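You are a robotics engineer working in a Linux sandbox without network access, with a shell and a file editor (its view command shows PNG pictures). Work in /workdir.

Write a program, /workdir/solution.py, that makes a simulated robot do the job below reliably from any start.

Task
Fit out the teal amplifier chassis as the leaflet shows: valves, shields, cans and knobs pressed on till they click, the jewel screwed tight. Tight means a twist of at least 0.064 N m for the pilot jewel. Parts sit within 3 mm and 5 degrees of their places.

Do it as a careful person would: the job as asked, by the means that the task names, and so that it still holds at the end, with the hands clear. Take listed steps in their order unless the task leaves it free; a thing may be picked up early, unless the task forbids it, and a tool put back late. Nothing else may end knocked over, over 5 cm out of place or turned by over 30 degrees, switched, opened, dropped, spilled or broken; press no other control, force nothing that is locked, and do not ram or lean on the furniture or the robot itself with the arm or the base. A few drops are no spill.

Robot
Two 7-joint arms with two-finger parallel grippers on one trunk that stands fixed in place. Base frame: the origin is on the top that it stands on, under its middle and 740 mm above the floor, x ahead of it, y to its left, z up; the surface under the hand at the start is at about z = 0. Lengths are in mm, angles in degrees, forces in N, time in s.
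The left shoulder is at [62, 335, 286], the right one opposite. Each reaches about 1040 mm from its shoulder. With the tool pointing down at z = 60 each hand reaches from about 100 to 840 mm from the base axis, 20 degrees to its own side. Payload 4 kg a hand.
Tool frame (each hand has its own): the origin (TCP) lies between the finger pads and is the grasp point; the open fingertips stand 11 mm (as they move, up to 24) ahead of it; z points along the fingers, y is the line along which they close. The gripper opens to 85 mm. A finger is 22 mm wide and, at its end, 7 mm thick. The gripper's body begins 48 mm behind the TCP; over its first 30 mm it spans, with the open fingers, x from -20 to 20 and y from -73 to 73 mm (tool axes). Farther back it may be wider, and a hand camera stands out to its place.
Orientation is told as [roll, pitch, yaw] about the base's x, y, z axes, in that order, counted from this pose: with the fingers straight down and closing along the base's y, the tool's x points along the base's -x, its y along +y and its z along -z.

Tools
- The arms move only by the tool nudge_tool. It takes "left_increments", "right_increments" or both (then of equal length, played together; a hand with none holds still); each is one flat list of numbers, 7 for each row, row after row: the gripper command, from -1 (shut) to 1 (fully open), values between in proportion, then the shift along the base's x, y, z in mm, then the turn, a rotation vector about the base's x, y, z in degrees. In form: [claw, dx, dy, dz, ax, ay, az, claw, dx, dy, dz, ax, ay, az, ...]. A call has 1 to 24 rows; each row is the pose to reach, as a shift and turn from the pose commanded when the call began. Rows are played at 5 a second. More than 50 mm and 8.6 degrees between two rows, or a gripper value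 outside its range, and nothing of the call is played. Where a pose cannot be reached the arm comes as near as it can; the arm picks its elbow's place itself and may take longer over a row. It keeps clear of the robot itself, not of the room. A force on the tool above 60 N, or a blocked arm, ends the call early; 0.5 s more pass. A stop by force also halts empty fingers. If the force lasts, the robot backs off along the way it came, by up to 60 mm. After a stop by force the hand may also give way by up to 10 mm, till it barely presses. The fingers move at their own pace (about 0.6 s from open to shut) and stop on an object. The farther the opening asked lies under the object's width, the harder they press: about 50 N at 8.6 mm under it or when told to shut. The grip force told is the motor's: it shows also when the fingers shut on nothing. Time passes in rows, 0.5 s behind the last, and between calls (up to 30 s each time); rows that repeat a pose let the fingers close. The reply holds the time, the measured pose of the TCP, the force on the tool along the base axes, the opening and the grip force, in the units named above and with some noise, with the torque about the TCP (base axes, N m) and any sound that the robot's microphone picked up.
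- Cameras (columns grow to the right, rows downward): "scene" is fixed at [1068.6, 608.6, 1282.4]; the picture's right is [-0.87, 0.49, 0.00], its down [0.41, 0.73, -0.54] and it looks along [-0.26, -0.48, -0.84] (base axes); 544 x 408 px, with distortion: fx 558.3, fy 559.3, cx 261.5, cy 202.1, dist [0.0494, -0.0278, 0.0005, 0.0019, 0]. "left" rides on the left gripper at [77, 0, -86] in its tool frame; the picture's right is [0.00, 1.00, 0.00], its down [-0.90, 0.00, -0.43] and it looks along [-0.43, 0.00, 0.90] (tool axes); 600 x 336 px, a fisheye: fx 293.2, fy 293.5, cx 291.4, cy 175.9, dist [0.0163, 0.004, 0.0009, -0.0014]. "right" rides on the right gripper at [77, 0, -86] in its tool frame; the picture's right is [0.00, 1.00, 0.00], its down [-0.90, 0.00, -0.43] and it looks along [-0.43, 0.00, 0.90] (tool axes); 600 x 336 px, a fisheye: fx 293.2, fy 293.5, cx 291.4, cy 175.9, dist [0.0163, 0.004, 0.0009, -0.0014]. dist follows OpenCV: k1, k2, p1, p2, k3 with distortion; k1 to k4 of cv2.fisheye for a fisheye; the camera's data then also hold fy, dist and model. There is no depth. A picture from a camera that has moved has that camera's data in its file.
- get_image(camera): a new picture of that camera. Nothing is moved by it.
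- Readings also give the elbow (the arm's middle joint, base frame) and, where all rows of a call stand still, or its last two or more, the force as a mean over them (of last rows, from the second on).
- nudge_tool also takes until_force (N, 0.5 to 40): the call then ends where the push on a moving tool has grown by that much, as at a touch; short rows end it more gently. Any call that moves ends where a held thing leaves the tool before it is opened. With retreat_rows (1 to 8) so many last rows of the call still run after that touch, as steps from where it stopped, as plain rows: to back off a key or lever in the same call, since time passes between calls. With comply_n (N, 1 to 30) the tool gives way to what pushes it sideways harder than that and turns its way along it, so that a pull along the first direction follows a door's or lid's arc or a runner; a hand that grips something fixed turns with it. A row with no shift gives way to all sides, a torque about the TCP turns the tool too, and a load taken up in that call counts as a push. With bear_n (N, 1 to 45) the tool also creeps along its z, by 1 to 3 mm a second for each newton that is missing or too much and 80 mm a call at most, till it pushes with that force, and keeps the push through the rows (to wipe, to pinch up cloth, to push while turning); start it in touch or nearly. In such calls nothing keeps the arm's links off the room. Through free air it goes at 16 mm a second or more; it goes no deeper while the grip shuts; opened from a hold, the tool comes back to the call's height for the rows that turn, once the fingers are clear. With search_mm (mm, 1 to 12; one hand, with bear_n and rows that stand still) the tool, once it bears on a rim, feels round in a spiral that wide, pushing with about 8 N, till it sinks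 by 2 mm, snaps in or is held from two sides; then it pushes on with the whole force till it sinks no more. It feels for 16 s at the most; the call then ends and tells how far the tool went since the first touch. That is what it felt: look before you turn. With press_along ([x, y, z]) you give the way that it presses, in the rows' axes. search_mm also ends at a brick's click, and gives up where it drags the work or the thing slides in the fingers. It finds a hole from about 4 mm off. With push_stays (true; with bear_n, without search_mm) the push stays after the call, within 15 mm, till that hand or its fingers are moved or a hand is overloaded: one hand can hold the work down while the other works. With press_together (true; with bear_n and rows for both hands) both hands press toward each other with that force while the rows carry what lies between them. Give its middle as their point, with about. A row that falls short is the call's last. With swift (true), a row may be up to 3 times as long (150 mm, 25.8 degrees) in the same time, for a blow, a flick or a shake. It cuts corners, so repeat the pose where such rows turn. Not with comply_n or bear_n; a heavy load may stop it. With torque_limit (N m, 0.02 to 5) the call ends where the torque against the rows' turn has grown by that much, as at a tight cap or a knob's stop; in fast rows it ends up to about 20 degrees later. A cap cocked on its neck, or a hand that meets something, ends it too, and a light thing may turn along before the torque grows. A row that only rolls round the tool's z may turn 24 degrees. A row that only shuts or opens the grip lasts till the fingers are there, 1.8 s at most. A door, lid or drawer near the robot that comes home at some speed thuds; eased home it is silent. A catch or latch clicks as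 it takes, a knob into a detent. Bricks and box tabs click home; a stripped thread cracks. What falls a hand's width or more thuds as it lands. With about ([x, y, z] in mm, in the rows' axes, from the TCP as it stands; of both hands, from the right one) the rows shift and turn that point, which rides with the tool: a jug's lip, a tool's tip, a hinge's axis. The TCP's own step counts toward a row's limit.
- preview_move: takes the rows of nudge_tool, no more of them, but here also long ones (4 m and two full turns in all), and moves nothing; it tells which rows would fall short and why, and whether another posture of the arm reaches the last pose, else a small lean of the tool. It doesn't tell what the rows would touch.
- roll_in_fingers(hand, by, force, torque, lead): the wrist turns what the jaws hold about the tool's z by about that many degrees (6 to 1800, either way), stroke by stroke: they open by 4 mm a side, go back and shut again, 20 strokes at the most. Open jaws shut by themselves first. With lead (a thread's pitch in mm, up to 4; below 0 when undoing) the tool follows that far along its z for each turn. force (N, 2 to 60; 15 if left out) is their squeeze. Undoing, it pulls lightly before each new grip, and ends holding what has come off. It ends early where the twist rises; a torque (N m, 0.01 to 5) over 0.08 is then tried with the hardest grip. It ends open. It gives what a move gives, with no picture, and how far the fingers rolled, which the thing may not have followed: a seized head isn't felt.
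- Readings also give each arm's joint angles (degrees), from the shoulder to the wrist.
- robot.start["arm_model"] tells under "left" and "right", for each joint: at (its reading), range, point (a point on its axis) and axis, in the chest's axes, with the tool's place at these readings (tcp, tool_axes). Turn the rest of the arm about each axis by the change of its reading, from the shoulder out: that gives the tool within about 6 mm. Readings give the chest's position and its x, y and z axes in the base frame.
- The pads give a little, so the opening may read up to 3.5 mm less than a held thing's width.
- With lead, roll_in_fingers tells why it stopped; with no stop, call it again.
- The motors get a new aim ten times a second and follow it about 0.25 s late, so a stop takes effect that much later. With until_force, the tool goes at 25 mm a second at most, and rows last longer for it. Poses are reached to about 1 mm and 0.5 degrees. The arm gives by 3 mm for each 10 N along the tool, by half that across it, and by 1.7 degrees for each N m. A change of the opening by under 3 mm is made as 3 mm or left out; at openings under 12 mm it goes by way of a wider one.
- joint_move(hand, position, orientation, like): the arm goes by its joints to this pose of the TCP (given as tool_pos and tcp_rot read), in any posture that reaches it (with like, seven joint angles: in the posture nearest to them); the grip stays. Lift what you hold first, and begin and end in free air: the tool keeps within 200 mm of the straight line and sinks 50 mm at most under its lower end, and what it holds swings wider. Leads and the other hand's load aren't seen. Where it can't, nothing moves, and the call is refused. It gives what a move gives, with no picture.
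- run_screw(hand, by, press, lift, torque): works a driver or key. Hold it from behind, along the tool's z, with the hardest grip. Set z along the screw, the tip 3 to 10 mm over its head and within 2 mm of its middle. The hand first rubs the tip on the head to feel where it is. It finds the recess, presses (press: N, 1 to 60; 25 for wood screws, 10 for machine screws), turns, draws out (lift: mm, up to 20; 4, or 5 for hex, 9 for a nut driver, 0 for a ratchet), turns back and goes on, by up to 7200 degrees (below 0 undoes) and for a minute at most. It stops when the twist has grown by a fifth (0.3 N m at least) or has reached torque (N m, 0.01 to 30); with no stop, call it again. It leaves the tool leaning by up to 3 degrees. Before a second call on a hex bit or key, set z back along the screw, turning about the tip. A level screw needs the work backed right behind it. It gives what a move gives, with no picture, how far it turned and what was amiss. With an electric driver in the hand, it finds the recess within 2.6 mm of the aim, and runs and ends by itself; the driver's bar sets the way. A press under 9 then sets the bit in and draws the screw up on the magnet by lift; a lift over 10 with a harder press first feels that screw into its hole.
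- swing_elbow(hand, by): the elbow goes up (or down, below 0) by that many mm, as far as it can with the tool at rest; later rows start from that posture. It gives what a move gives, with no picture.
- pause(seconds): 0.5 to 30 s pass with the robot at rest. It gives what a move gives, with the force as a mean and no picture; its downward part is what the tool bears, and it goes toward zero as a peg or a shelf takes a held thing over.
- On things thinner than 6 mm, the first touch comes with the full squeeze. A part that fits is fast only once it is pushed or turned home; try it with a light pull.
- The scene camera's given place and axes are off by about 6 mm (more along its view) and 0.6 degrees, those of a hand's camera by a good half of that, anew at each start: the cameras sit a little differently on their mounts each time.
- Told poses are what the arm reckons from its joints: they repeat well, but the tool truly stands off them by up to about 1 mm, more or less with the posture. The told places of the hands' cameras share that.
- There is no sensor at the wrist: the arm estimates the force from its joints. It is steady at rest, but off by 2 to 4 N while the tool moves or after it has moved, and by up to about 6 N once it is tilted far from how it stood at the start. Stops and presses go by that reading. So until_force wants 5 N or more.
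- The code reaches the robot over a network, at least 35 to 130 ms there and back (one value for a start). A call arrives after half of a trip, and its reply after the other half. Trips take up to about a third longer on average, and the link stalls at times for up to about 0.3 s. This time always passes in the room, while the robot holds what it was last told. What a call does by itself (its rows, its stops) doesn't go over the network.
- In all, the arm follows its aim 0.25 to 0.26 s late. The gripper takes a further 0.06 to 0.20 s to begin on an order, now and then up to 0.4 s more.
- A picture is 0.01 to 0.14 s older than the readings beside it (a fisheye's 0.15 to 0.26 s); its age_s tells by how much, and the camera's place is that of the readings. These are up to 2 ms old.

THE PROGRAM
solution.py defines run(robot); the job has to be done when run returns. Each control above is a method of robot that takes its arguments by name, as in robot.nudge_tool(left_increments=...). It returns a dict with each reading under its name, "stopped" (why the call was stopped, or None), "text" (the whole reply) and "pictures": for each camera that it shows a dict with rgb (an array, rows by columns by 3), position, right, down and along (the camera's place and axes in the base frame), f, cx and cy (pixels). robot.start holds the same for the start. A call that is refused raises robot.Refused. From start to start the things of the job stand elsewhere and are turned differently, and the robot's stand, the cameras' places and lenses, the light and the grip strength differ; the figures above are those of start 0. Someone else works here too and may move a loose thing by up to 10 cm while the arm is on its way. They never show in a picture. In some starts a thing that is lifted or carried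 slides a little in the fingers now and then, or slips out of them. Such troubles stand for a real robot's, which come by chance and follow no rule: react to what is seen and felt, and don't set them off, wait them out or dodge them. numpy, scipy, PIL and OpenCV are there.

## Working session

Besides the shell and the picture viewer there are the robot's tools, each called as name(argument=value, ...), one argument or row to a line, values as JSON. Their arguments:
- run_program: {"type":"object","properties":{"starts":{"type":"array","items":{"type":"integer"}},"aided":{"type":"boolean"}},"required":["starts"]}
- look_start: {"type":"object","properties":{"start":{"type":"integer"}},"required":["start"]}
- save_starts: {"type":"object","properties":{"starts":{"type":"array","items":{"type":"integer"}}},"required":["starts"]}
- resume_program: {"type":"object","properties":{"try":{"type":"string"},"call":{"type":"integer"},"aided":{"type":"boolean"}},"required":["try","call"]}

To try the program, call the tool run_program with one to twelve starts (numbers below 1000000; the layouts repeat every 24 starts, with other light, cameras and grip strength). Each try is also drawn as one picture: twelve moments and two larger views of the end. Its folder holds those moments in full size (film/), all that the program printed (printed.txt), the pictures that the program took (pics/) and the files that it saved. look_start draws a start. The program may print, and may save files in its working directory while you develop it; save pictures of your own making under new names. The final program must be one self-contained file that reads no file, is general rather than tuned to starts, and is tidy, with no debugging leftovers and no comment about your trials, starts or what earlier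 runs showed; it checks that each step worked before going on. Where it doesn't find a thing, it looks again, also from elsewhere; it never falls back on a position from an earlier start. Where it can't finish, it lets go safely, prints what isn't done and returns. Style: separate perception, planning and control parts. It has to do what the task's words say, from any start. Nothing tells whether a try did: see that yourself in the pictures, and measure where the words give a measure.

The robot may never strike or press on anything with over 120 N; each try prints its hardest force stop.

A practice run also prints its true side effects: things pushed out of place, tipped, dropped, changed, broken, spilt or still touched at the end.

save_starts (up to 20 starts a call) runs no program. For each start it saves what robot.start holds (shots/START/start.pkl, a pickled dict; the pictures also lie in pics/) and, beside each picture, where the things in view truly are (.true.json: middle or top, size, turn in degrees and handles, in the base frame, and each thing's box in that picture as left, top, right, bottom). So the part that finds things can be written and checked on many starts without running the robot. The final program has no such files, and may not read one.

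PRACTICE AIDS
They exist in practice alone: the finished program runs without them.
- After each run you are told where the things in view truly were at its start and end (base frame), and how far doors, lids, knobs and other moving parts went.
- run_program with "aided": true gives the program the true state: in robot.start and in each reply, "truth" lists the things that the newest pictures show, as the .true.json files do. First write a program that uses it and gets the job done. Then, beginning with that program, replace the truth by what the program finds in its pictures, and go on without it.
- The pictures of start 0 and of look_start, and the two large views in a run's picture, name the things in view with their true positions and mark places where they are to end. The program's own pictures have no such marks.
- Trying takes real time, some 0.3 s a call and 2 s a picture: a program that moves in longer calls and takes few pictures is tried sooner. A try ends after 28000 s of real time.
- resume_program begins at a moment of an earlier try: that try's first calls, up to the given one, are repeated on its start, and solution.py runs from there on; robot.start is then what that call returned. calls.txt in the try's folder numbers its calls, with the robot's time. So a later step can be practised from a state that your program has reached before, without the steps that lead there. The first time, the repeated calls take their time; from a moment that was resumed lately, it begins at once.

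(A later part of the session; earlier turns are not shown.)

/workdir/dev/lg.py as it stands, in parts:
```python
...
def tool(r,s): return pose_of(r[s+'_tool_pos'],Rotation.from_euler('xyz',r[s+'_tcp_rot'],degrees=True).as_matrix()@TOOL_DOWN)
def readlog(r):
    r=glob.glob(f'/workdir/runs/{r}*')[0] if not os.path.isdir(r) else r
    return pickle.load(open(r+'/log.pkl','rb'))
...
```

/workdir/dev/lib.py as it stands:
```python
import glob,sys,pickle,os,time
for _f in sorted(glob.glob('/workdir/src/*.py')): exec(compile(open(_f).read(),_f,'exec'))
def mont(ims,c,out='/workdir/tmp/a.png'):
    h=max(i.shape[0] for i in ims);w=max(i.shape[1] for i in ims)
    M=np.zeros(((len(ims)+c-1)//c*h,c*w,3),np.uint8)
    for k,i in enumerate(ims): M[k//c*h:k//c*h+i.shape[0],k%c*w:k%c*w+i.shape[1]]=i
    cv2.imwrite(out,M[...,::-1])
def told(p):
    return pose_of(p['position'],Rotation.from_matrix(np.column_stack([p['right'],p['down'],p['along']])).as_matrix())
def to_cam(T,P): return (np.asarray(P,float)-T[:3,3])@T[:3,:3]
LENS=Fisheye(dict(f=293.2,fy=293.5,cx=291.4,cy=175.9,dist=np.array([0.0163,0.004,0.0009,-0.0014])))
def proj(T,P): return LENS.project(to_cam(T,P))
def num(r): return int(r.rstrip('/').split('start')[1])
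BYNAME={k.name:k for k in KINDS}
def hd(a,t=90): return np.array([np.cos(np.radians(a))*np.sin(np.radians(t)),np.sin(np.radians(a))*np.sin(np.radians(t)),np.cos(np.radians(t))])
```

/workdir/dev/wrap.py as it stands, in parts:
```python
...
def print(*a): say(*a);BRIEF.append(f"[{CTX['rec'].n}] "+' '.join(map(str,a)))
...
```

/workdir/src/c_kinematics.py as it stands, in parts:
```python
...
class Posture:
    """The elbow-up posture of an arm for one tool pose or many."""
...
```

```bash
cd /workdir; cat tmp/mk1.log tmp/mk2.log; cat dev/lg.py; cat dev/pv.py; cat tmp/t3.py; tail -3 nets/n5.log; ls -la nets data | tail -50
```

```text
"""lg.py run a b [text]: calls a..b of a recorded run"""
from lib import *
def tool(r,s): return pose_of(r[s+'_tool_pos'],Rotation.from_euler('xyz',r[s+'_tcp_rot'],degrees=True).as_matrix()@TOOL_DOWN)
def readlog(r):
    r=glob.glob(f'/workdir/runs/{r}*')[0] if not os.path.isdir(r) else r
    return pickle.load(open(r+'/log.pkl','rb'))
def rgb_of(e): return cv2.imdecode(e['pic']['jpg'],cv2.IMREAD_COLOR_RGB)
if __name__=='__main__':
    D=readlog(sys.argv[1]);a,b=int(sys.argv[2]),int(sys.argv[3]);last=D['start'];R=lambda v,n=0:np.round(v,n).astype(float if n else int).tolist()
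    for e in D['log']:
        r=e['r'];s=e['side']
        if a<=e['n']<=b:
            if 'pic' in e: print(e['n'],s[0],'PIC',e['stack'])
            else:
                k=dict(e['k']);x=''
                if s+'_increments' in k:
                    rows=np.reshape(k.pop(s+'_increments'),(-1,7));T=tool(last,s);G=pose_of(T[:3,3]+rows[-1,1:4],Rotation.from_rotvec(rows[-1,4:],degrees=True).as_matrix()@T[:3,:3]);N=tool(r,s);P=Posture(s,G)
                    x=f"rows {len(rows)} miss {R(N[:3,3]-G[:3,3],1)} {np.linalg.norm(turn_vector(N[:3,:3]@G[:3,:3].T)):.1f} model {R([P.reach,P.swing,P.bend,P.twist])}"
                print(e['n'],s[0],e['stack'].split('>')[-1],f"t{r['time']:.0f}",R(r[s+'_tool_pos'],1),R(r[s+'_tcp_rot']),x,'J',R(r[s+'_joint angles']),'F',R(r[s+'_force']),'w',r[s+'_width'],k or '',(r['stopped'] or '')[:150])
                if len(sys.argv)>4: print('   ',[l for l in r['text'].splitlines() if not l.startswith(('left_','right_','chest','time'))])
        if 'pic' not in e: last=r
def bench_at(D,n):
    e=[e for e in D['log'] if 'pic' in e and e['n']<=n][-1];b=Bench();b.chassis,b.board,b.scenery=e['chassis'],e['board'],e['scenery']
    b.loose=[Body(BYNAME[k],*q) for k,*q in e['loose']];b.fitted=[p for k,xy in e['fitted'] for st in LEAFLET_STEPS for p in st if p.kind.name==k and p.xy==xy];return b
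def nearest(D,n,top=4):
    e=D['log'][n-1];s=e['side'];T=tool(e['r'],s);b=bench_at(D,n);sp=hand_spheres(e['r'][s+'_width']);P=apply(T,sp[:,:3]);out=[]
    for so in b.obstacles().solids:
        o=Obstacles();o.solids=[so];d=o.distances(P,sp[:,3],30);k=d.argmin();out.append((round(float(d[k]),1),np.round(so[0][:3,3]).tolist(),so[1].round().tolist(),sp[k].round().tolist(),P[k].round().tolist()))
    for o in sorted(out)[:top]: print(o)
"""pv.py run n n n ...: montage of recorded pictures with the net's outlines"""
from lg import *
from label import PAL
def view_of(e,dist):
    return View(dict(e['pic'],rgb=rgb_of(e)),Camera(e['mount']),e['width'],dist)
def dist_of(e):
    s=e['stack'];return 135 if 'check_held' in s else 180 if s.endswith('pick') else 385 if 'survey' in s else 195
if __name__=='__main__':
    D=readlog(sys.argv[1]);ims=[]
    for n in sys.argv[2:]:
        raw=n.endswith('r');e=[e for e in D['log'] if 'pic' in e and e['n']<=int(n.rstrip('r'))][-1];im=rgb_of(e).copy()
        if not raw:
            v=view_of(e,dist_of(e));c=cv2.resize(v.percent,(600,336)).argmax(-1).astype('u1');ed=(c!=cv2.erode(c,np.ones((3,3))))&(c>0);im[ed]=PAL[c[ed]]
        cv2.putText(im,f"{e['n']} {e['stack']}",(3,12),0,.45,(255,255,0),1);ims.append(im)
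    mont(ims,2)
import sys;sys.path.insert(0,'/workdir/dev')
from label import *
np.set_printoptions(suppress=True,precision=1,linewidth=180)
S=pickle.load(open('/workdir/tmp/scenes.pkl','rb'));L=pickle.load(open('/workdir/tmp/leaflet.pkl','rb'));MS=pickle.load(open('/workdir/tmp/matshift.pkl','rb'))
runs={num(r):r for r in glob.glob('/workdir/runs/01[0-2]_*')}
def bench_of(n):
    b=Bench();b.chassis=pickle.load(open(runs[n]+'/cal.pkl','rb'))['chassis'];mat=np.add((640,10),MS[n]);b.board=level_pose(*mat,0)
    b.scenery=[(level_pose(*L[n][:3])@pose_of(np.zeros(3),turn([0,1,0],-27))@pose_of(UP*148.5,np.eye(3)),LEAFLET_HALF),(pose_of([285+MS[n][0],-415+MS[n][1],60],np.eye(3)),(125,105,90))]
    b.loose=[Body(BYNAME[k],np.array(p,float),a) for k,p,a,_ in S[n]]+[q for q in fixed_bodies(b.chassis,mat) if q.kind is LEAD_PLUG]
    return b
if __name__=='__main__':
  print([len(grips_of(k)[0]) for k in PART_KINDS])
  for n in map(int,sys.argv[1:]):
    b=bench_of(n);P=Planner(b);t=time.time();out=[]
    for step in LEAFLET_STEPS:
        for place in step:
            s=place.kind.name.split()[0][:3]+':'
            for it in range(5):
                ms=[m for m in [P.next_move(place,0,[])] if m]
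                if not ms:
                    s+='FAIL'+str([(p.centre.round().tolist(),int(p.tilt)) for p in b.loose if p.kind is place.kind]);b.loose.remove([p for p in b.loose if p.kind is place.kind][0]);break
                m=max(ms,key=lambda m:m.merit);b.loose.remove(m.part)
                g=np.linalg.inv(m.part.frame)@m.grasp
                s+=f"{m.side[0]}{int(angle_between(m.grasp[:3,2],-UP)+.5)}/{int(angle_between(g[:3,2],-UP)+.5)}({m.merit:.0f}){'' if m.final else 'U' if m.goal.tilt<1 else 'L'}"
                if m.final: break
                b.loose.append(m.goal)
            b.fitted.append(place);out.append(s)
    print(n,int(time.time()-t),' '.join(out),flush=True)
11500 4103 ce 0.3850 off 4.11 axis 0.352
11750 4183 ce 0.3813 off 4.07 axis 0.341
12000 4262 ce 0.3805 off 4.04 axis 0.343
data:
total 111884
drwxr-xr-x  2 agent agent     4096 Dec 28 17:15 .
drwxr-xr-x 12 agent agent     4096 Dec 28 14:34 ..
-rw-r--r--  1 agent agent  4364798 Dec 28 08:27 010_start0.pkl
-rw-r--r--  1 agent agent  4234018 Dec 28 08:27 010_start1.pkl
-rw-r--r--  1 agent agent  3939278 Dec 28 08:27 011_start10.pkl
-rw-r--r--  1 agent agent  3905135 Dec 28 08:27 011_start11.pkl
-rw-r--r--  1 agent agent  4139931 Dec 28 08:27 011_start12.pkl
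-rw-r--r--  1 agent agent  4037178 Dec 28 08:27 011_start2.pkl
-rw-r--r--  1 agent agent  3841868 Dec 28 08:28 011_start3.pkl
-rw-r--r--  1 agent agent  4524893 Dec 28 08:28 011_start4.pkl
-rw-r--r--  1 agent agent  3596463 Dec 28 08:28 011_start5.pkl
-rw-r--r--  1 agent agent  3994589 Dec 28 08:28 011_start6.pkl
-rw-r--r--  1 agent agent  3910262 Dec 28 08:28 011_start7.pkl
-rw-r--r--  1 agent agent  4179791 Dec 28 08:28 011_start8.pkl
-rw-r--r--  1 agent agent  3828112 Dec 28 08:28 011_start9.pkl
-rw-r--r--  1 agent agent  3756956 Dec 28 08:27 012_start13.pkl
-rw-r--r--  1 agent agent  3732724 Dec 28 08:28 012_start14.pkl
-rw-r--r--  1 agent agent  3767206 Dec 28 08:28 012_start15.pkl
-rw-r--r--  1 agent agent  4176298 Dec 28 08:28 012_start16.pkl
-rw-r--r--  1 agent agent  4318078 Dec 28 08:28 012_start17.pkl
-rw-r--r--  1 agent agent  4390453 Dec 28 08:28 012_start18.pkl
-rw-r--r--  1 agent agent  4048851 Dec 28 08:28 012_start19.pkl
-rw-r--r--  1 agent agent  3653350 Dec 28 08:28 012_start20.pkl
-rw-r--r--  1 agent agent  4132489 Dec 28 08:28 012_start21.pkl
-rw-r--r--  1 agent agent  3952152 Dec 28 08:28 012_start22.pkl
-rw-r--r--  1 agent agent  3915392 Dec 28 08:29 012_start23.pkl
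-rw-r--r--  1 agent agent 18178277 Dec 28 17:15 027_start49.pkl

nets:
total 3544
drwxr-xr-x  2 agent agent   4096 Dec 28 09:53 .
drwxr-xr-x 12 agent agent   4096 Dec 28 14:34 ..
-rw-r--r--  1 agent agent 439573 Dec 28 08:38 n1.pkl
-rw-r--r--  1 agent agent    353 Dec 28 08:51 n2.log
-rw-r--r--  1 agent agent 439573 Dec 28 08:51 n2.pkl
-rw-r--r--  1 agent agent 439573 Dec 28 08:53 n2b.pkl
-rw-r--r--  1 agent agent    197 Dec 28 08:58 n3.log
-rw-r--r--  1 agent agent 439573 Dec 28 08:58 n3.pkl
-rw-r--r--  1 agent agent 455423 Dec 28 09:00 n3b.pkl
-rw-r--r--  1 agent agent   1151 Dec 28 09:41 n4.log
-rw-r--r--  1 agent agent 455423 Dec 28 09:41 n4.pkl
-rw-r--r--  1 agent agent 455423 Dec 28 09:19 n4a.pkl
-rw-r--r--  1 agent agent   1959 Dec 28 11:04 n5.log
-rw-r--r--  1 agent agent 455423 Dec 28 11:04 n5.pkl
```

```bash
cd /workdir; for s in 55 56 57; do echo == $s; cut -c1-200 runs/027_start$s/trace.txt | grep -n -v '^\[.*\]   \(held\|refit\)' | head -60 | cut -c1-170; done
```

```text
== 55
1:[57 t114]   survey 16 0
2:[89 t192] chassis [613.8, 59.9] 89.9 49 16
3:[97 t224] PICK right rectifier valve [825.0, -183.0, 21.0] err [0.0, 0.0, 0.0] tilt 75/75 sure 1.0 lean 30 grip 45 merit 8.3 -> ('UP', [774.0, -150.0, 52.0])
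5:[120 t265] PICK right rectifier valve [773.0, -150.0, 52.0] err [0.0, 0.0, 0.0] tilt 0/0 sure 1.0 lean 15 grip 15 merit 12.8 -> SEAT
8:[184 t346]   pushes 10 [-55.6,64.9,68.8]@14/1 [-56.0,66.4,68.8]@14/2 [-56.4,64.8,68.4]@15/2 .. [-53.3,61.8,69.1]@15/3 [-57.1,62.7,62.4]@14/2 [-56.6,63.2,57.7]@19/3S [-5
9:[195 t374] PICK left power valve [524.0, 320.0, 59.0] err [-1.4, -0.2, -1.5] tilt 0/0 sure 3.8 lean 0 grip 0 merit 12.9 -> SEAT
12:[217 t410]   pushes 3 [12.0,63.9,61.4]@15/2 [12.2,63.7,56.7]@18/3S [12.2,63.7,56.7]@18/3S
13:[230 t445] PICK right power valve [602.0, -345.0, 25.0] err [0.0, 0.0, 0.0] tilt 79/79 sure 1.0 lean 34 grip 45 merit 8.8 -> ('UP', [684.0, -240.0, 58.0])
15:[253 t490] PICK right power valve [683.0, -239.0, 59.0] err [0.0, 0.0, 0.0] tilt 0/0 sure 1.0 lean 30 grip 30 merit 12.5 -> SEAT
18:[291 t545]   pushes 5 [81.9,64.5,69.4]@17/3 [81.2,65.6,69.5]@17/3 [79.8,62.4,62.9]@16/2 [79.2,62.3,58.4]@15/3S [79.2,62.3,58.4]@15/3S
19:[305 t579] PICK left small valve [659.0, 367.0, 22.0] err [-2.2, -0.6, -0.0] tilt 90/90 sure 3.7 lean 45 grip 45 merit 8.5 -> SEAT
20:[320 t610] small valve: the arm fell short
21:[320 t610]   RECOVER [('right', None, 'heard: snap')]
23:[364 t681] PICK left small valve [668.0, 404.0, 22.0] err [-1.8, 0.3, -0.0] tilt 90/90 sure 2.7 lean 45 grip 45 merit 9.8 -> SEAT
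24:[371 t691] small valve: the arm fell short
25:[371 t691]   RECOVER []
26:[385 t712] PICK left small valve [668.0, 404.0, 22.0] err [-1.9, 0.0, 0.0] tilt 90/90 sure 2.7 lean 30 grip 60 merit 9.1 -> SEAT
27:[401 t744] small valve: the arm fell short
28:[401 t744]   RECOVER []
30:[437 t800] PICK left small valve [773.0, 210.0, 22.0] err [-1.8, 0.9, -0.0] tilt 90/90 sure 3.5 lean 30 grip 60 merit 9.3 -> SEAT
31:[444 t811] small valve: the arm fell short
32:[444 t811]   RECOVER []
33:[528 t965]   survey 16 3
34:[539 t1003] PICK left small valve [773.0, 210.0, 22.0] err [-1.5, 0.9, -0.0] tilt 90/90 sure 2.6 lean 30 grip 60 merit 9.2 -> SEAT
37:[564 t1053]   pushes 3 [124.0,1.0,62.9]@14/2 [123.9,1.2,59.2]@15/1S [123.9,1.2,59.2]@15/1S
38:[572 t1069] PICK left small valve [703.0, 337.0, 22.0] err [-1.0, -0.1, 0.0] tilt 90/90 sure 3.7 lean 15 grip 75 merit 5.1 -> ('LIE', [774.0, 195.0, 22.0])
39:[579 t1084] small valve: the arm fell short
40:[579 t1084]   RECOVER [('left', None, 'heard: snap')]
41:[595 t1110] PICK left small valve [703.0, 337.0, 22.0] err [-1.0, 0.1, 0.0] tilt 90/90 sure 2.8 lean 15 grip 75 merit 6.1 -> ('LIE', [774.0, 195.0, 22.0])
43:[618 t1156] PICK left small valve [773.0, 196.0, 22.0] err [-1.0, 1.0, -0.0] tilt 90/90 sure 3.5 lean 45 grip 45 merit 11.1 -> SEAT
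44:[625 t1169] small valve: the arm fell short
45:[625 t1169]   RECOVER []
46:[702 t1306]   survey 16 4
47:[712 t1338] PICK left small valve [773.0, 196.0, 22.0] err [-0.7, 0.8, -0.0] tilt 90/90 sure 2.6 lean 30 grip 60 merit 7.7 -> SEAT
49:[727 t1377] small valve: the part cannot be set down there from this grip
50:[727 t1377]   RECOVER []
52:[740 t1412] small valve: the arm fell short
53:[740 t1412]   RECOVER []
54:[745 t1418] small valve: the arm fell short
55:[745 t1418]   RECOVER []
56:[750 t1425] small valve: the arm fell short
57:[750 t1425]   RECOVER []
58:[755 t1432] small valve: the arm fell short
59:[755 t1432]   RECOVER []
60:[760 t1439] small valve: the arm fell short
61:[760 t1439]   RECOVER []
62:[765 t1445] small valve: the arm fell short
63:[765 t1445]   RECOVER []
64:[770 t1451] small valve: the arm fell short
65:[770 t1451]   RECOVER []
66:[775 t1457] small valve: the arm fell short
67:[775 t1457]   RECOVER []
68:[780 t1463] small valve: the arm fell short
69:[780 t1463]   RECOVER []
70:[825 t1516] small valve: the arm fell short
71:[825 t1516]   RECOVER []
72:[828 t1520] Not fitted: small valve, small valve, valve shield, valve shield, valve shield, capacitor can, capacitor can, pilot jewel, control knob, control knob, cont
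73:[828 t1520] cpu 139 calls 828 pics 156 MB 341
== 56
1:[57 t116]   survey 16 0
2:[91 t204] chassis [614.5, 8.8] 90.0 52 16
3:[100 t238] PICK right rectifier valve [515.0, -461.0, 16.0] err [-1.0, -1.2, 0.0] tilt 90/93 sure 3.5 lean 30 grip 60 merit 9.7 -> SEAT
6:[124 t285]   pushes 3 [-56.3,65.0,63.7]@14/3 [-55.9,65.1,59.3]@18/4S [-55.9,65.1,59.3]@18/4S
7:[134 t307] PICK left power valve [525.0, 270.0, 59.0] err [-0.4, -0.1, -1.5] tilt 0/0 sure 3.6 lean 0 grip 0 merit 13.1 -> SEAT
10:[156 t341]   pushes 3 [12.3,65.4,61.7]@15/4 [12.5,65.3,56.8]@16/6S [12.5,65.3,56.8]@16/6S
11:[166 t362] PICK right power valve [666.0, -264.0, 31.0] err [-0.1, -1.1, 0.5] tilt 90/91 sure 3.7 lean 30 grip 60 merit 8.4 -> SEAT
14:[188 t398]   pushes 3 [80.8,64.9,63.2]@16/4 [80.8,64.7,58.7]@18/2S [80.8,64.7,58.7]@18/2S
15:[198 t425] PICK left small valve [601.0, 431.0, 10.0] err [0.3, 0.1, 0.0] tilt 90/91 sure 3.6 lean 30 grip 60 merit 7.3 -> SEAT
18:[219 t461]   pushes 3 [0.2,0.9,61.8]@14/5 [0.3,1.1,58.3]@15/4S [0.3,1.1,58.3]@15/4S
19:[247 t520] PICK left small valve [627.0, 227.0, 22.0] err [-0.8, -0.7, -0.0] tilt 90/90 sure 2.7 lean 0 grip 90 merit 5.6 -> ('LIE', [775.0, 234.0, 22.0])
21:[271 t572] PICK left small valve [765.0, 226.0, 22.0] err [0.1, -0.6, -0.0] tilt 90/91 sure 3.6 lean 30 grip 60 merit 9.3 -> SEAT
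22:[278 t584] small valve: the arm fell short
23:[278 t584]   RECOVER [('right', None, 'heard: snap')]
24:[382 t762]   survey 16 4
25:[482 t937]   survey 16 4
26:[565 t1111]   survey 16 4
27:[665 t1314]   survey 16 4
28:[774 t1500]   survey 16 4
29:[876 t1683]   survey 16 4
30:[980 t1879]   survey 16 4
31:[1084 t2058]   survey 16 4
32:[1150 t2176] small valve: the arm fell short
33:[1150 t2176]   RECOVER []
34:[1192 t2237] small valve: the arm fell short
35:[1192 t2237]   RECOVER []
36:[1240 t2332] small valve: the arm fell short
37:[1240 t2332]   RECOVER []
38:[1274 t2394] small valve: the arm fell short
39:[1274 t2394]   RECOVER []
40:[1312 t2454] small valve: the arm fell short
41:[1312 t2454]   RECOVER []
42:[1397 t2630]   survey 16 4
43:[1489 t2782]   survey 16 4
44:[1557 t2897] small valve: the arm fell short
45:[1557 t2897]   RECOVER []
46:[1596 t2979] small valve: the arm fell short
47:[1596 t2979]   RECOVER []
48:[1634 t3053] small valve: the arm fell short
49:[1634 t3053]   RECOVER []
50:[1671 t3104] small valve: the arm fell short
51:[1671 t3104]   RECOVER []
52:[1708 t3162] small valve: the arm fell short
53:[1708 t3162]   RECOVER []
54:[1743 t3240] small valve: the arm fell short
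55:[1743 t3240]   RECOVER []
56:[1829 t3407]   survey 16 4
57:[1921 t3570]   survey 16 4
58:[2024 t3755]   survey 16 4
59:[2125 t3945]   survey 16 4
60:[2191 t4044] small valve: the arm fell short
61:[2191 t4044]   RECOVER []
62:[2255 t4180]   survey 16 4
63:[2344 t4360]   survey 16 4
64:[2364 t4400] Not fitted: small valve, small valve, valve shield, valve shield, valve shield, capacitor can, capacitor can, pilot jewel, control knob, control knob, con
65:[2364 t4400] cpu 233 calls 2364 pics 386 MB 468
== 57
1:[57 t117]   survey 16 0
2:[87 t193] chassis [696.1, 21.8] 1.3 50 16
3:[95 t225] PICK right power valve [681.0, -145.0, 30.0] err [-0.8, 1.1, 0.5] tilt 90/91 sure 3.6 lean 45 grip 45 merit 9.9 -> SEAT
6:[119 t263]   pushes 3 [80.1,66.7,62.7]@15/6 [80.3,66.5,57.6]@19/5S [80.3,66.5,57.6]@19/5S
7:[130 t290] PICK left power valve [548.0, 456.0, 26.0] err [0.9, 1.0, -0.1] tilt 105/106 sure 3.6 lean 45 grip 60 merit 6.2 -> ('UP', [601.0, 226.0, 58.0])
9:[158 t349] PICK left power valve [599.0, 227.0, 59.0] err [-1.6, 0.9, -0.5] tilt 0/0 sure 3.4 lean 30 grip 30 merit 12.4 -> SEAT
12:[187 t394]   pushes 4 [12.7,65.8,68.5]@16/5 [10.8,65.4,62.9]@15/4 [11.3,65.3,58.1]@19/3S [11.3,65.3,58.1]@19/3S
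13:[196 t415] PICK right rectifier valve [648.0, -350.0, 20.0] err [-0.8, -0.9, -0.8] tilt 106/103 sure 3.5 lean 61 grip 45 merit 7.3 -> ('UP', [721.0, -149.0, 52.0])
15:[222 t472] PICK right rectifier valve [721.0, -148.0, 52.0] err [0.0, 0.0, 0.0] tilt 0/0 sure 1.0 lean 15 grip 15 merit 13.2 -> SEAT
18:[248 t520]   pushes 3 [-57.3,66.3,63.0]@15/7 [-57.1,66.6,58.2]@18/3S [-57.1,66.6,58.2]@18/3S
19:[259 t546] PICK left small valve [656.0, 284.0, 22.0] err [0.2, 0.5, 0.0] tilt 90/90 sure 3.5 lean 45 grip 45 merit 9.0 -> SEAT
22:[282 t588]   pushes 3 [124.1,1.7,62.7]@15/7 [124.6,1.7,58.7]@14/2S [124.6,1.7,58.7]@14/2S
23:[307 t650] PICK left small valve [761.0, 356.0, 22.0] err [-0.1, 0.6, 0.0] tilt 90/90 sure 3.7 lean 15 grip 75 merit 5.4 -> ('LIE', [751.0, 196.0, 22.0])
25:[328 t697] PICK right small valve [751.0, 195.0, 22.0] err [0.0, 0.0, 0.0] tilt 90/90 sure 1.0 lean 60 grip 30 merit 8.5 -> SEAT
28:[351 t735]   pushes 3 [62.5,2.1,60.4]@15/4 [62.7,2.3,57.1]@15/3S [62.7,2.3,57.1]@15/3S
29:[363 t763] PICK left small valve [623.0, 461.0, 10.0] err [-0.2, 0.4, 0.0] tilt 90/90 sure 3.5 lean 30 grip 60 merit 4.6 -> SEAT
32:[384 t797]   pushes 3 [0.8,1.2,62.1]@16/6 [1.0,1.6,58.8]@15/2S [1.0,1.6,58.8]@15/2S
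33:[402 t836] PICK left valve shield [658.0, -242.0, 25.0] err [0.4, 1.4, 0.5] tilt 90/90 sure 2.5 lean 45 grip 45 merit 5.5 -> SEAT
36:[463 t924]   pushes 6 [126.6,2.1,64.7]@16/3 [125.2,3.2,64.9]@15/3 [128.6,0.4,64.4]@16/2 [129.7,1.9,63.7]@14/1 [125.9,1.4,57.5]@15/4 [128.1,1.4,54.3]@28/8S
37:[471 t944] PICK left valve shield [675.0, 335.0, 26.0] err [0.3, 0.4, 0.5] tilt 90/90 sure 1.6 lean 0 grip 90 merit 6.3 -> ('LIE', [721.0, 211.0, 26.0])
39:[496 t999] PICK right valve shield [719.0, 216.0, 26.0] err [-1.8, 1.6, 0.5] tilt 90/90 sure 2.3 lean 60 grip 30 merit 9.9 -> SEAT
42:[526 t1045]   pushes 3 [63.5,2.5,65.3]@15/4 [62.8,1.8,58.9]@17/6 [62.6,1.9,57.8]@20/6S
43:[553 t1105] PICK left valve shield [679.0, 468.0, 19.0] err [0.5, 0.9, 0.8] tilt 101/100 sure 3.3 lean 11 grip 90 merit 6.7 -> ('LIE', [706.0, 241.0, 26.0])
45:[579 t1158] PICK right valve shield [707.0, 239.0, 25.0] err [-0.3, 0.9, 0.5] tilt 90/90 sure 1.4 lean 60 grip 30 merit 10.6 -> SEAT
46:[586 t1166] valve shield: the arm fell short
47:[586 t1166]   RECOVER [('right', None, 'heard: snap')]
48:[599 t1191] PICK right valve shield [707.0, 239.0, 25.0] err [-0.2, 0.8, 0.5] tilt 90/90 sure 1.2 lean 60 grip 30 merit 10.5 -> SEAT
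49:[606 t1200] valve shield: the arm fell short
50:[606 t1200]   RECOVER []
51:[619 t1224] PICK right valve shield [707.0, 239.0, 25.0] err [-0.2, 0.6, 0.5] tilt 90/90 sure 0.9 lean 60 grip 30 merit 11.0 -> SEAT
52:[626 t1234] valve shield: the arm fell short
53:[626 t1234]   RECOVER []
54:[639 t1259] PICK right valve shield [707.0, 239.0, 25.0] err [-0.2, 0.7, 0.5] tilt 90/90 sure 1.3 lean 60 grip 30 merit 12.8 -> SEAT
55:[646 t1268] valve shield: the arm fell short
56:[646 t1268]   RECOVER []
57:[659 t1292] PICK right valve shield [707.0, 239.0, 25.0] err [-0.3, 1.1, 0.5] tilt 90/90 sure 1.4 lean 45 grip 45 merit 14.2 -> SEAT
58:[666 t1300] valve shield: the arm fell short
59:[666 t1300]   RECOVER []
60:[679 t1324] PICK right valve shield [707.0, 239.0, 25.0] err [-0.4, 0.9, 0.5] tilt 90/90 sure 1.4 lean 60 grip 30 merit 15.5 -> SEAT
61:[686 t1333] valve shield: the arm fell short
62:[686 t1333]   RECOVER []
63:[699 t1357] PICK right valve shield [707.0, 239.0, 25.0] err [-0.2, 0.6, 0.5] tilt 90/90 sure 1.2 lean 45 grip 45 merit 13.7 -> SEAT
64:[706 t1365] valve shield: the arm fell short
65:[706 t1365]   RECOVER []
66:[719 t1390] PICK right valve shield [707.0, 239.0, 25.0] err [-0.1, 0.9, 0.5] tilt 90/90 sure 1.1 lean 60 grip 30 merit 16.7 -> SEAT
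67:[726 t1398] valve shield: the arm fell short
68:[726 t1398]   RECOVER []
69:[739 t1421] PICK right valve shield [707.0, 239.0, 25.0] err [-0.2, 1.1, 0.5] tilt 90/90 sure 0.7 lean 60 grip 30 merit 21.2 -> SEAT
70:[746 t1430] valve shield: the arm fell short
71:[746 t1430]   RECOVER []
72:[756 t1440] Not fitted: valve shield, capacitor can, capacitor can, pilot jewel, control knob, control knob, control knob, control knob
73:[756 t1440] cpu 92 calls 756 pics 157 MB 275
```

```bash
cd /workdir/dev; python3 lg.py 027_start55 306 320 t | cut -c1-420; echo; python3 lg.py 027_start57 579 586 t | cut -c1-420
```

```text
306 l pick t582 [666.7, 382.2, 120.1] [5, -17, -149] rows 2 miss [0.7, -0.5, -0.3] 0.0 model [691, -11, 92, -21] J [-17, 65, -24, 39, -171, -92, 151] F [-1, 0, 0] w 42.0  
    ["left joints allow a turn about the tool's z of: [30.0, -320.0]"]
307 l travel t586 [650.4, 361.9, 85.2] [0, 45, -145] rows 15 miss [0.0, 0.5, 0.4] 0.3 model [422, 104, 33, -145] J [46, 55, 52, 113, -139, 6, 82] F [0, 0, 0] w 42.0  
    ["left joints allow a turn about the tool's z of: [150.0, -290.0]"]
308 l travel t588 [650.3, 361.9, 85.2] [0, 45, -145]  J [45, 54, 50, 113, -156, 5, 100] F [-1, 0, 0] w 42.0 {'hand': 'left', 'by': 64.64096348231726} 
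    ['left hand out of reach, approached as far as the arm can: row 1']
309 l PIC pick
310 l pick t591 [650.2, 361.5, 39.6] [0, 45, -145] rows 12 miss [-0.2, 0.1, -0.2] 0.2 model [423, 112, 35, -156] J [46, 62, 51, 113, -153, 10, 91] F [1, -1, 1] w 42.0 {'until_force': 8.0} 
    ["left joints allow a turn about the tool's z of: [170.0, -290.0]"]
311 l pick t593 [650.3, 361.5, 39.5] [0, 45, -144] rows 2 miss [0.1, 0.0, -0.1] 0.4 model [422, 113, 35, -156] J [46, 62, 51, 113, -153, 10, 91] F [1, 0, 0] w 20.0  
    ["left joints allow a turn about the tool's z of: [170.0, -290.0]"]
312 l pick t594 [649.9, 360.9, 84.4] [0, 45, -145] rows 4 miss [-0.4, -0.6, -0.1] 0.1 model [423, 104, 34, -146] J [46, 54, 50, 113, -148, 4, 92] F [1, 0, 0] w 20.0  
    ["left joints allow a turn about the tool's z of: [140.0, -290.0]"]
313 l PIC 
314 l travel t600 [650.2, 360.8, 123.5] [8, -45, 25] rows 24 miss [0.3, -0.1, 0.7] 0.4 model [426, 95, 33, 52] J [46, 48, 50, 112, -176, -2, -49] F [1, -1, -1] w 20.0  
    ["left joints allow a turn about the tool's z of: [300.0, -120.0]"]
315 l travel t604 [650.2, 362.1, 152.0] [-40, 21, 148] rows 24 miss [0.3, 1.2, -9.2] 44.6 model [433, 86, 33, -110] J [46, 44, 50, 111, -176, -5, -174] F [0, 0, 0] w 20.0  
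    ['left hand out of reach, approached as far as the arm can: row 19 (row 19: joint 5, 7 at its end (1 is at the shoulder); short by 2.0 mm and 8.0 degrees)', "left joints allow a turn about the tool's z of: [360.0, 0.0]"]
316 l travel t605 [650.2, 362.1, 151.8] [-40, 21, 148]  J [46, 44, 50, 111, -176, -5, -174] F [0, 0, 0] w 20.0 {'hand': 'left', 'by': 44.40196239346892} 
    ['left hand out of reach, approached as far as the arm can: row 1']
317 l travel t607 [649.3, 357.2, 154.0] [-37, 22, 151] rows 24 miss [28.7, 282.1, -41.8] 117.3 model [685, -40, 96, -63] J [43, 41, 47, 110, -176, -8, -174] F [0, 0, 0] w 20.0  
    ['left hand out of reach, approached as far as the arm can: row 4 (row 4: joint 5, 7 at its end (1 is at the shoulder); short by 15.0 mm and 6.0 degrees)', "left joints allow a turn about the tool's z of: [360.0, 0.0]"]
318 l travel t608 [649.3, 357.0, 153.7] [-37, 22, 151]  J [43, 41, 47, 110, -176, -8, -174] F [0, 0, 0] w 20.0 {'hand': 'left', 'by': 34.93604233057272} 
    ['left hand out of reach, approached as far as the arm can: row 1']
319 l travel t609 [648.4, 351.0, 156.6] [-33, 22, 153] rows 23 miss [27.8, 275.9, -39.2] 114.5 model [685, -40, 96, -63] J [40, 39, 43, 108, -176, -11, -174] F [1, -1, 0] w 20.0  
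    ['left hand out of reach, approached as far as the arm can: row 3 (row 3: joint 5, 7 at its end (1 is at the shoulder); short by 10.0 mm and 4.0 degrees)', "left joints allow a turn about the tool's z of: [360.0, 0.0]"]
320 l travel t610 [648.4, 351.1, 156.2] [-33, 22, 153]  J [40, 39, 43, 108, -176, -11, -174] F [1, -1, 0] w 20.0 {'hand': 'left', 'by': 26.77684131922092} 
    ['left hand out of reach, approached as far as the arm can: row 1']

579 r travel t1158 [677.9, 197.1, 134.2] [-21, 18, -165]  J [51, 73, 71, 38, 94, -75, -176] F [1, 0, -1] w 49.1 {'hand': 'right', 'by': 68.64310493945203} 
    ['right hand out of reach, approached as far as the arm can: row 1']
580 r pick t1159 [677.8, 197.1, 133.8] [-21, 18, -165] rows 2 miss [-0.1, 0.0, -0.4] 0.0 model [701, 16, 57, 11] J [51, 73, 71, 38, 94, -75, -176] F [1, 0, -1] w 49.1  
    ["right joints allow a turn about the tool's z of: [0.0, -350.0]"]
581 r travel t1160 [678.5, 201.0, 129.6] [-18, 20, -166] rows 15 miss [-19.7, -37.9, 48.2] 48.9 model [681, -75, 49, 105] J [56, 75, 79, 42, 89, -74, -175] F [-2, 1, -1] w 49.1  
    ['right hand out of reach, approached as far as the arm can: row 4 (row 4: joint 7 at its end (1 is at the shoulder); short by 5.0 mm and 4.0 degrees)', "right joints allow a turn about the tool's z of: [0.0, -350.0]"]
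582 r travel t1162 [679.1, 201.3, 130.8] [-19, 21, -166]  J [55, 73, 72, 42, 95, -71, -175] F [0, 1, 0] w 49.1 {'hand': 'right', 'by': 87.59791162083673} 
    ['right hand out of reach, approached as far as the arm can: row 1']
583 r travel t1163 [678.8, 204.6, 126.8] [-17, 23, -167] rows 14 miss [-19.4, -34.3, 45.4] 45.5 model [681, -75, 49, 105] J [58, 74, 76, 46, 94, -69, -175] F [0, 1, -3] w 49.1  
    ['right hand out of reach, approached as far as the arm can: row 4 (row 4: joint 7 at its end (1 is at the shoulder); short by 9.0 mm and 6.0 degrees)', "right joints allow a turn about the tool's z of: [0.0, -350.0]"]
584 r travel t1164 [679.2, 204.5, 127.2] [-17, 23, -167]  J [58, 73, 74, 45, 96, -68, -175] F [-2, 2, 0] w 49.1 {'hand': 'right', 'by': 87.46850496786374} 
    ['right hand out of reach, approached as far as the arm can: row 1']
585 r travel t1166 [678.9, 206.0, 125.1] [-16, 24, -167] rows 13 miss [-19.3, -32.9, 43.7] 44.3 model [681, -75, 49, 105] J [59, 74, 75, 47, 95, -67, -175] F [-1, 1, 0] w 49.1  
    ['right hand out of reach, approached as far as the arm can: row 3 (row 3: joint 7 at its end (1 is at the shoulder); short by 6.0 mm and 4.0 degrees)', "right joints allow a turn about the tool's z of: [0.0, -350.0]"]
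586 r travel t1166 [678.6, 205.8, 126.2] [-16, 24, -167]  J [60, 74, 75, 47, 95, -67, -175] F [-2, 0, -1] w 49.1 {'hand': 'right', 'by': 87.75582033613853} 
    ['right hand out of reach, approached as far as the arm can: row 1']
```

```bash
cd /workdir; cat tmp/mk1.log tmp/mk2.log; cat > tmp/flip.py <<'E'
import sys;sys.path.insert(0,'/workdir/dev')
from lg import *
for r in sorted(glob.glob('/workdir/runs/027_*')):
    D=readlog(r);prev={'left':1,'right':1};out=[];short=0;sags=[];nrise=0
    for e in D['log']:
        if 'pic' in e: continue
        s=e['side'];J=e['r'][s+'_joint angles'];sg=np.sign(J[5]);T=tool(e['r'],s);P=Posture(s,T)
        if sg!=prev[s]: out.append(f"{e['n']}{s[0]}{'-+'[int(sg>0)]}({P.bend:.0f},{P.swing:.0f})")
        prev[s]=sg;short+='out of reach' in e['r']['text'] and e['name']=='nudge_tool';nrise+=e['name']=='swing_elbow'
        if e['name']=='nudge_tool': sags.append(P.elbow[2]-e['r'][s+'_elbow'][2])
    print(r[-2:],len(D['log']),'short',short,'raises',nrise,'sag',np.percentile(sags,[50,90,99]).round(),' '.join(out[:14]))
print(D['start']['arm_model'])
E
python3 tmp/flip.py
```

```text
027_start48 223 215 held 62 with unsure 0 cal [26, 26] 0.31
48 1053 short 36 raises 93 sag [  6.  40. 239.] 278l-(22,99) 282l+(48,33) 753r-(23,107) 846r+(45,12) 873l-(26,119) 876l+(65,50)
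49 918 short 0 raises 50 sag [ 4. 17. 92.] 744r-(34,-98) 748r+(35,-9)
50 3159 short 587 raises 778 sag [ 22. 299. 484.] 517l-(26,119) 522l+(32,9) 828l-(34,97)
51 1303 short 43 raises 136 sag [  6.  49. 139.] 206l-(24,114) 209l+(61,32) 312l-(27,-100) 315l+(42,-0) 516r-(36,-108) 520r+(63,21) 1044r-(33,-119) 1047r+(30,79) 1226l-(46,103) 1230l+(67,-16)
52 1201 short 3 raises 73 sag [ 5. 17. 77.] 557r-(33,-101) 567r+(23,15)
53 980 short 0 raises 57 sag [ 5. 17. 79.] 
54 243 short 0 raises 9 sag [ 1. 14. 34.] 
55 828 short 174 raises 110 sag [ 14. 479. 494.] 295l-(32,97) 307l+(33,105) 314l-(33,94)
56 2364 short 697 raises 614 sag [ 20. 283. 432.] 196l-(50,-113)
57 756 short 67 raises 100 sag [  6.  77. 139.] 534r-(40,108)
58 1014 short 0 raises 47 sag [ 6. 14. 80.] 406r-(25,-100) 412r+(25,-94) 683r-(34,-104) 690r+(84,10) 942r-(27,105) 946r+(65,-0)
60 2191 short 178 raises 363 sag [  7. 125. 245.] 258l-(22,94) 265l+(80,-60) 680l-(41,113) 684l+(68,-1)
{'left': {'at': [1.93, 18.5, -34.86, 80.74, 10.49, 84.03, 143.52], 'range': [[-175.0, 175.0], [-126.0, 126.0], [-175.0, 175.0], [2.0, 145.0], [-175.0, 175.0], [-117.0, 117.0], [-175.0, 175.0]], 'point': [[60.0, 330.0, -128.3], [60.2, 335.4, 0.0], [127.1, 339.5, 199.5], [190.2, 332.1, 400.2], [353.3, 203.8, 379.6], [437.9, 141.0, 368.5], [437.7, 140.8, 201.1]], 'axis': [[0.0, 0.0, -1.0], [0.0338, 0.9994, 0.0], [0.3172, -0.0107, 0.9483], [0.5693, 0.8018, -0.1814], [0.7996, -0.5914, -0.1044], [0.5946, 0.804, -0.0003], [-0.0006, 0.0001, -1.0]], 'slides': [False, False, False, False, False, False, False], 'tcp': [437.6, 140.8, 59.0], 'tool_axes': [[-1.0, 0.0, 0.0006], [0.0, 1.0, 0.0001], [-0.0006, 0.0001, -1.0]]}, 'right': {'at': [-46.37, 31.83, -82.21, 88.89, 31.57, 86.81, 143.57], 'range': [[-175.0, 175.0], [-126.0, 126.0], [-175.0, 175.0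], [2.0, 145.0], [-175.0, 175.0], [-117.0, 117.0], [-175.0, 175.0]], 'point': [[60.0, -330.0, -128.3], [56.1, -333.7, 0.0], [128.1, -418.4, 178.8], [201.5, -494.3, 360.8], [365.9, -366.2, 352.7], [450.9, -303.3, 346.9], [451.0, -303.1, 179.4]], 'axis': [[0.0, 0.0, 1.0], [0.7238, 0.69, 0.0], [-0.3639, 0.3818, -0.8496], [-0.4827, 0.7028, 0.5226], [-0.8035, -0.5928, 0.055], [-0.5937, 0.8047, -0.0002], [-0.0007, -0.0003, 1.0]], 'slides': [False, False, False, False, False, False, False], 'tcp': [451.1, -303.1, 37.4], 'tool_axes': [[-1.0, 0.0002, -0.0007], [0.0002, 1.0, 0.0003], [0.0007, 0.0003, -1.0]]}}
```

```bash
cd /workdir; cat tmp/mk1.log tmp/mk2.log; for s in 54 50 60; do echo == $s; cut -c1-200 runs/027_start$s/trace.txt | grep -v '^\[.*\]   \(held\|refit\)' | grep -v 'RECOVER \[\]' | awk -v s=$s 's==54 && NR<14 || s==50 && NR>38 && NR<62 || s==60 && NR>34 && NR<75' | cut -c1-170; done
```

```text
027_start48 223 215 held 62 with unsure 0 cal [26, 26] 0.31
027_start50 562 274 held 63 with unsure 0 cal [33, 21] 0.28
027_start54 77 51 held 6 with unsure 0 cal [20, 22] 0.17
== 54
[59 t116]   survey 16 0
[91 t200] chassis [614.2, 10.8] 90.1 52 16
[98 t227] PICK left rectifier valve [437.0, -273.0, 16.0] err [-0.2, -0.2, 0.0] tilt 90/91 sure 3.5 lean 60 grip 30 merit 7.0 -> SEAT
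[99 t230] rectifier valve: there is no free way
[107 t243] PICK left rectifier valve [437.0, -273.0, 16.0] err [-0.4, -0.4, 0.0] tilt 90/91 sure 3.4 lean 60 grip 30 merit 7.6 -> SEAT
[108 t244] rectifier valve: there is no free way
[117 t260] PICK left power valve [525.0, 269.0, 59.0] err [0.1, -0.8, -1.5] tilt 0/0 sure 3.7 lean 0 grip 0 merit 12.9 -> SEAT
[139 t294]   pushes 3 [10.5,65.2,61.8]@16/3 [10.6,65.3,57.1]@19/4S [10.6,65.3,57.1]@19/4S
[149 t315] PICK right power valve [778.0, -398.0, 19.0] err [-1.1, 1.1, 0.5] tilt 90/91 sure 3.6 lean 45 grip 45 merit 6.6 -> SEAT
[172 t355]   pushes 3 [80.0,65.4,62.9]@15/3 [80.0,65.2,58.6]@17/3S [80.0,65.2,58.6]@17/3S
[182 t377] PICK left rectifier valve [437.0, -273.0, 16.0] err [-0.2, -0.3, 0.0] tilt 90/91 sure 3.4 lean 60 grip 30 merit 7.5 -> SEAT
[183 t379] rectifier valve: there is no free way
[183 t379]   RECOVER [('left', None, 'heard: snap'), ('right', None, 'heard: snap')]
== 50
[888 t1931] PICK left control knob [676.0, 348.0, 22.0] err [0.2, -0.8, -0.0] tilt 0/0 sure 2.7 lean 0 grip 0 merit 13.4 -> SEAT
[902 t1951] control knob: the arm fell short
[919 t1981] PICK left control knob [691.0, 240.0, 22.0] err [0.3, -0.3, -0.0] tilt 0/0 sure 3.7 lean 0 grip 0 merit 13.6 -> SEAT
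[929 t1998] control knob: the part slipped out
[1009 t2125]   survey 16 12
[1023 t2157] PICK left control knob [766.0, 239.0, 22.0] err [-0.4, -1.5, 0.0] tilt 0/0 sure 2.7 lean 15 grip 15 merit 12.7 -> SEAT
[1051 t2201]   pushes 2 [73.5,-61.9,61.1]@16/3 [73.6,-62.2,59.8]@33/7S
[1061 t2224] PICK right control knob [798.0, -134.0, 22.0] err [0.4, 0.3, 0.0] tilt 0/0 sure 3.7 lean 15 grip 15 merit 12.7 -> SEAT
[1084 t2259]   pushes 3 [135.7,-62.7,70.6]@15/4 spiral[136.1,-62.1,61.2] [136.0,-62.4,59.9]@21/7S
[1114 t2318] PICK right control knob [543.0, -345.0, 12.0] err [-0.0, 0.3, 0.0] tilt 90/93 sure 0.0 lean 0 grip 90 merit 8.3 -> ('LIE', [646.0, -106.0, 24.0])
[1199 t2440] control knob: the arm fell short
[1199 t2440]   RECOVER [('left', None, 'heard: snapheard: popheard: snap')]
[1270 t2574]   survey 16 14
[1280 t2596] PICK right control knob [646.0, -108.0, 24.0] err [-0.2, -0.7, -0.0] tilt 90/93 sure 0.7 lean 45 grip 45 merit 12.6 -> SEAT
[1295 t2623] control knob: the arm fell short
[1416 t2828]   survey 16 14
[1530 t3027]   survey 16 14
[1638 t3219]   survey 16 14
[1697 t3320] control knob: the arm fell short
[1740 t3398] control knob: the arm fell short
[1774 t3459] control knob: the arm fell short
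[1846 t3592]   survey 16 14
[1924 t3733]   survey 16 14
== 60
[1070 t2102] pilot jewel: there is no free way
[1070 t2102]   RECOVER [('left', None, 'heard: snap'), ('right', None, 'heard: snap')]
[1075 t2110] pilot jewel: there is no free way
[1077 t2113] control knob: there is no free way
[1077 t2113] control knob: there is no free way
[1077 t2113] control knob: there is no free way
[1077 t2113] control knob: there is no free way
[1078 t2118] control knob: there is no free way
[1079 t2121] control knob: there is no free way
[1082 t2127] control knob: there is no free way
[1085 t2131] control knob: there is no free way
[1119 t2201]   survey 16 11
[1125 t2214] PICK right pilot jewel [712.0, -462.0, 11.0]  sure 2.3 lean 0 grip 90 merit 0.9 -> ('LIE', [634.0, -385.0, 24.0])
[1144 t2245] PICK right pilot jewel [633.0, -384.0, 22.0]  sure 2.3 lean 2 grip 60 merit 5.1 -> SEAT
[1167 t2298]   pushes 4 [-139.0,-67.1,73.3]@14/1 spiral[-132.8,-69.8,64.6] [-138.3,-63.2,73.4]@15/3 spiral[-133.1,-68.9,64.5]
[1185 t2338]   pushes 4 [-139.3,-66.0,73.1]@15/3 spiral[-126.9,-65.9,66.1] [-135.5,-68.9,71.2]@15/1 spiral[-133.3,-69.7,64.6]
[1204 t2374]   pushes 4 [-139.8,-67.6,73.1]@17/2 spiral[-130.9,-69.8,65.4] [-135.0,-68.2,71.1]@16/2 spiral[-133.4,-69.7,64.5]
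[1205 t2375] pilot jewel: the part did not find the mouth of its mount
[1220 t2402] PICK right pilot jewel [636.0, -276.0, 23.0]  sure 2.0 lean 30 grip 60 merit 10.3 -> SEAT
[1246 t2454]   pushes 4 [-139.5,-66.6,70.2]@15/3 spiral[-140.9,-67.6,64.2] [-138.3,-62.7,69.8]@15/4 spiral[-140.9,-67.7,64.1]
[1279 t2623]   rolls 14 1103.0 [(12.0, 12), (11.0, 13)]
[1287 t2637] PICK right control knob [719.0, -257.0, 22.0] err [-0.9, -0.2, -0.0] tilt 0/0 sure 3.7 lean 30 grip 30 merit 14.4 -> SEAT
[1310 t2671]   pushes 2 [-49.9,-63.4,61.0]@18/4 [-50.2,-63.8,60.0]@22/4S
[1323 t2703] PICK left control knob [630.0, 226.0, 22.0] err [-0.3, 1.6, -0.0] tilt 0/0 sure 3.8 lean 15 grip 15 merit 14.2 -> SEAT
[1339 t2734] control knob: the arm fell short
[1339 t2734]   RECOVER [('right', None, 'heard: snap')]
[1358 t2771] PICK left control knob [523.0, 301.0, 22.0] err [-0.0, 0.2, 0.0] tilt 0/0 sure 3.7 lean 15 grip 15 merit 15.0 -> SEAT
[1372 t2795] control knob: the arm fell short
[1488 t2995]   survey 16 13
[1500 t3026] PICK left control knob [638.0, 215.0, 22.0] err [0.0, 0.0, 0.0] tilt 0/0 sure 1.0 lean 0 grip 0 merit 14.1 -> SEAT
[1514 t3049] control knob: the arm fell short
[1631 t3246]   survey 16 13
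[1643 t3276] PICK left control knob [635.0, 218.0, 22.0] err [0.3, 1.6, -0.0] tilt 0/0 sure 3.7 lean 0 grip 0 merit 15.0 -> SEAT
[1657 t3297] control knob: the arm fell short
[1678 t3335] PICK left control knob [634.0, 214.0, 22.0] err [0.0, 0.0, 0.0] tilt 0/0 sure 1.0 lean 0 grip 0 merit 15.1 -> SEAT
[1704 t3375]   pushes 2 [135.7,-63.3,61.4]@14/3 [135.4,-63.3,59.6]@30/5S
[1829 t3598]   survey 16 14
[1927 t3775]   survey 16 14
[2034 t3952]   survey 16 14
[2133 t4139]   survey 16 14
```

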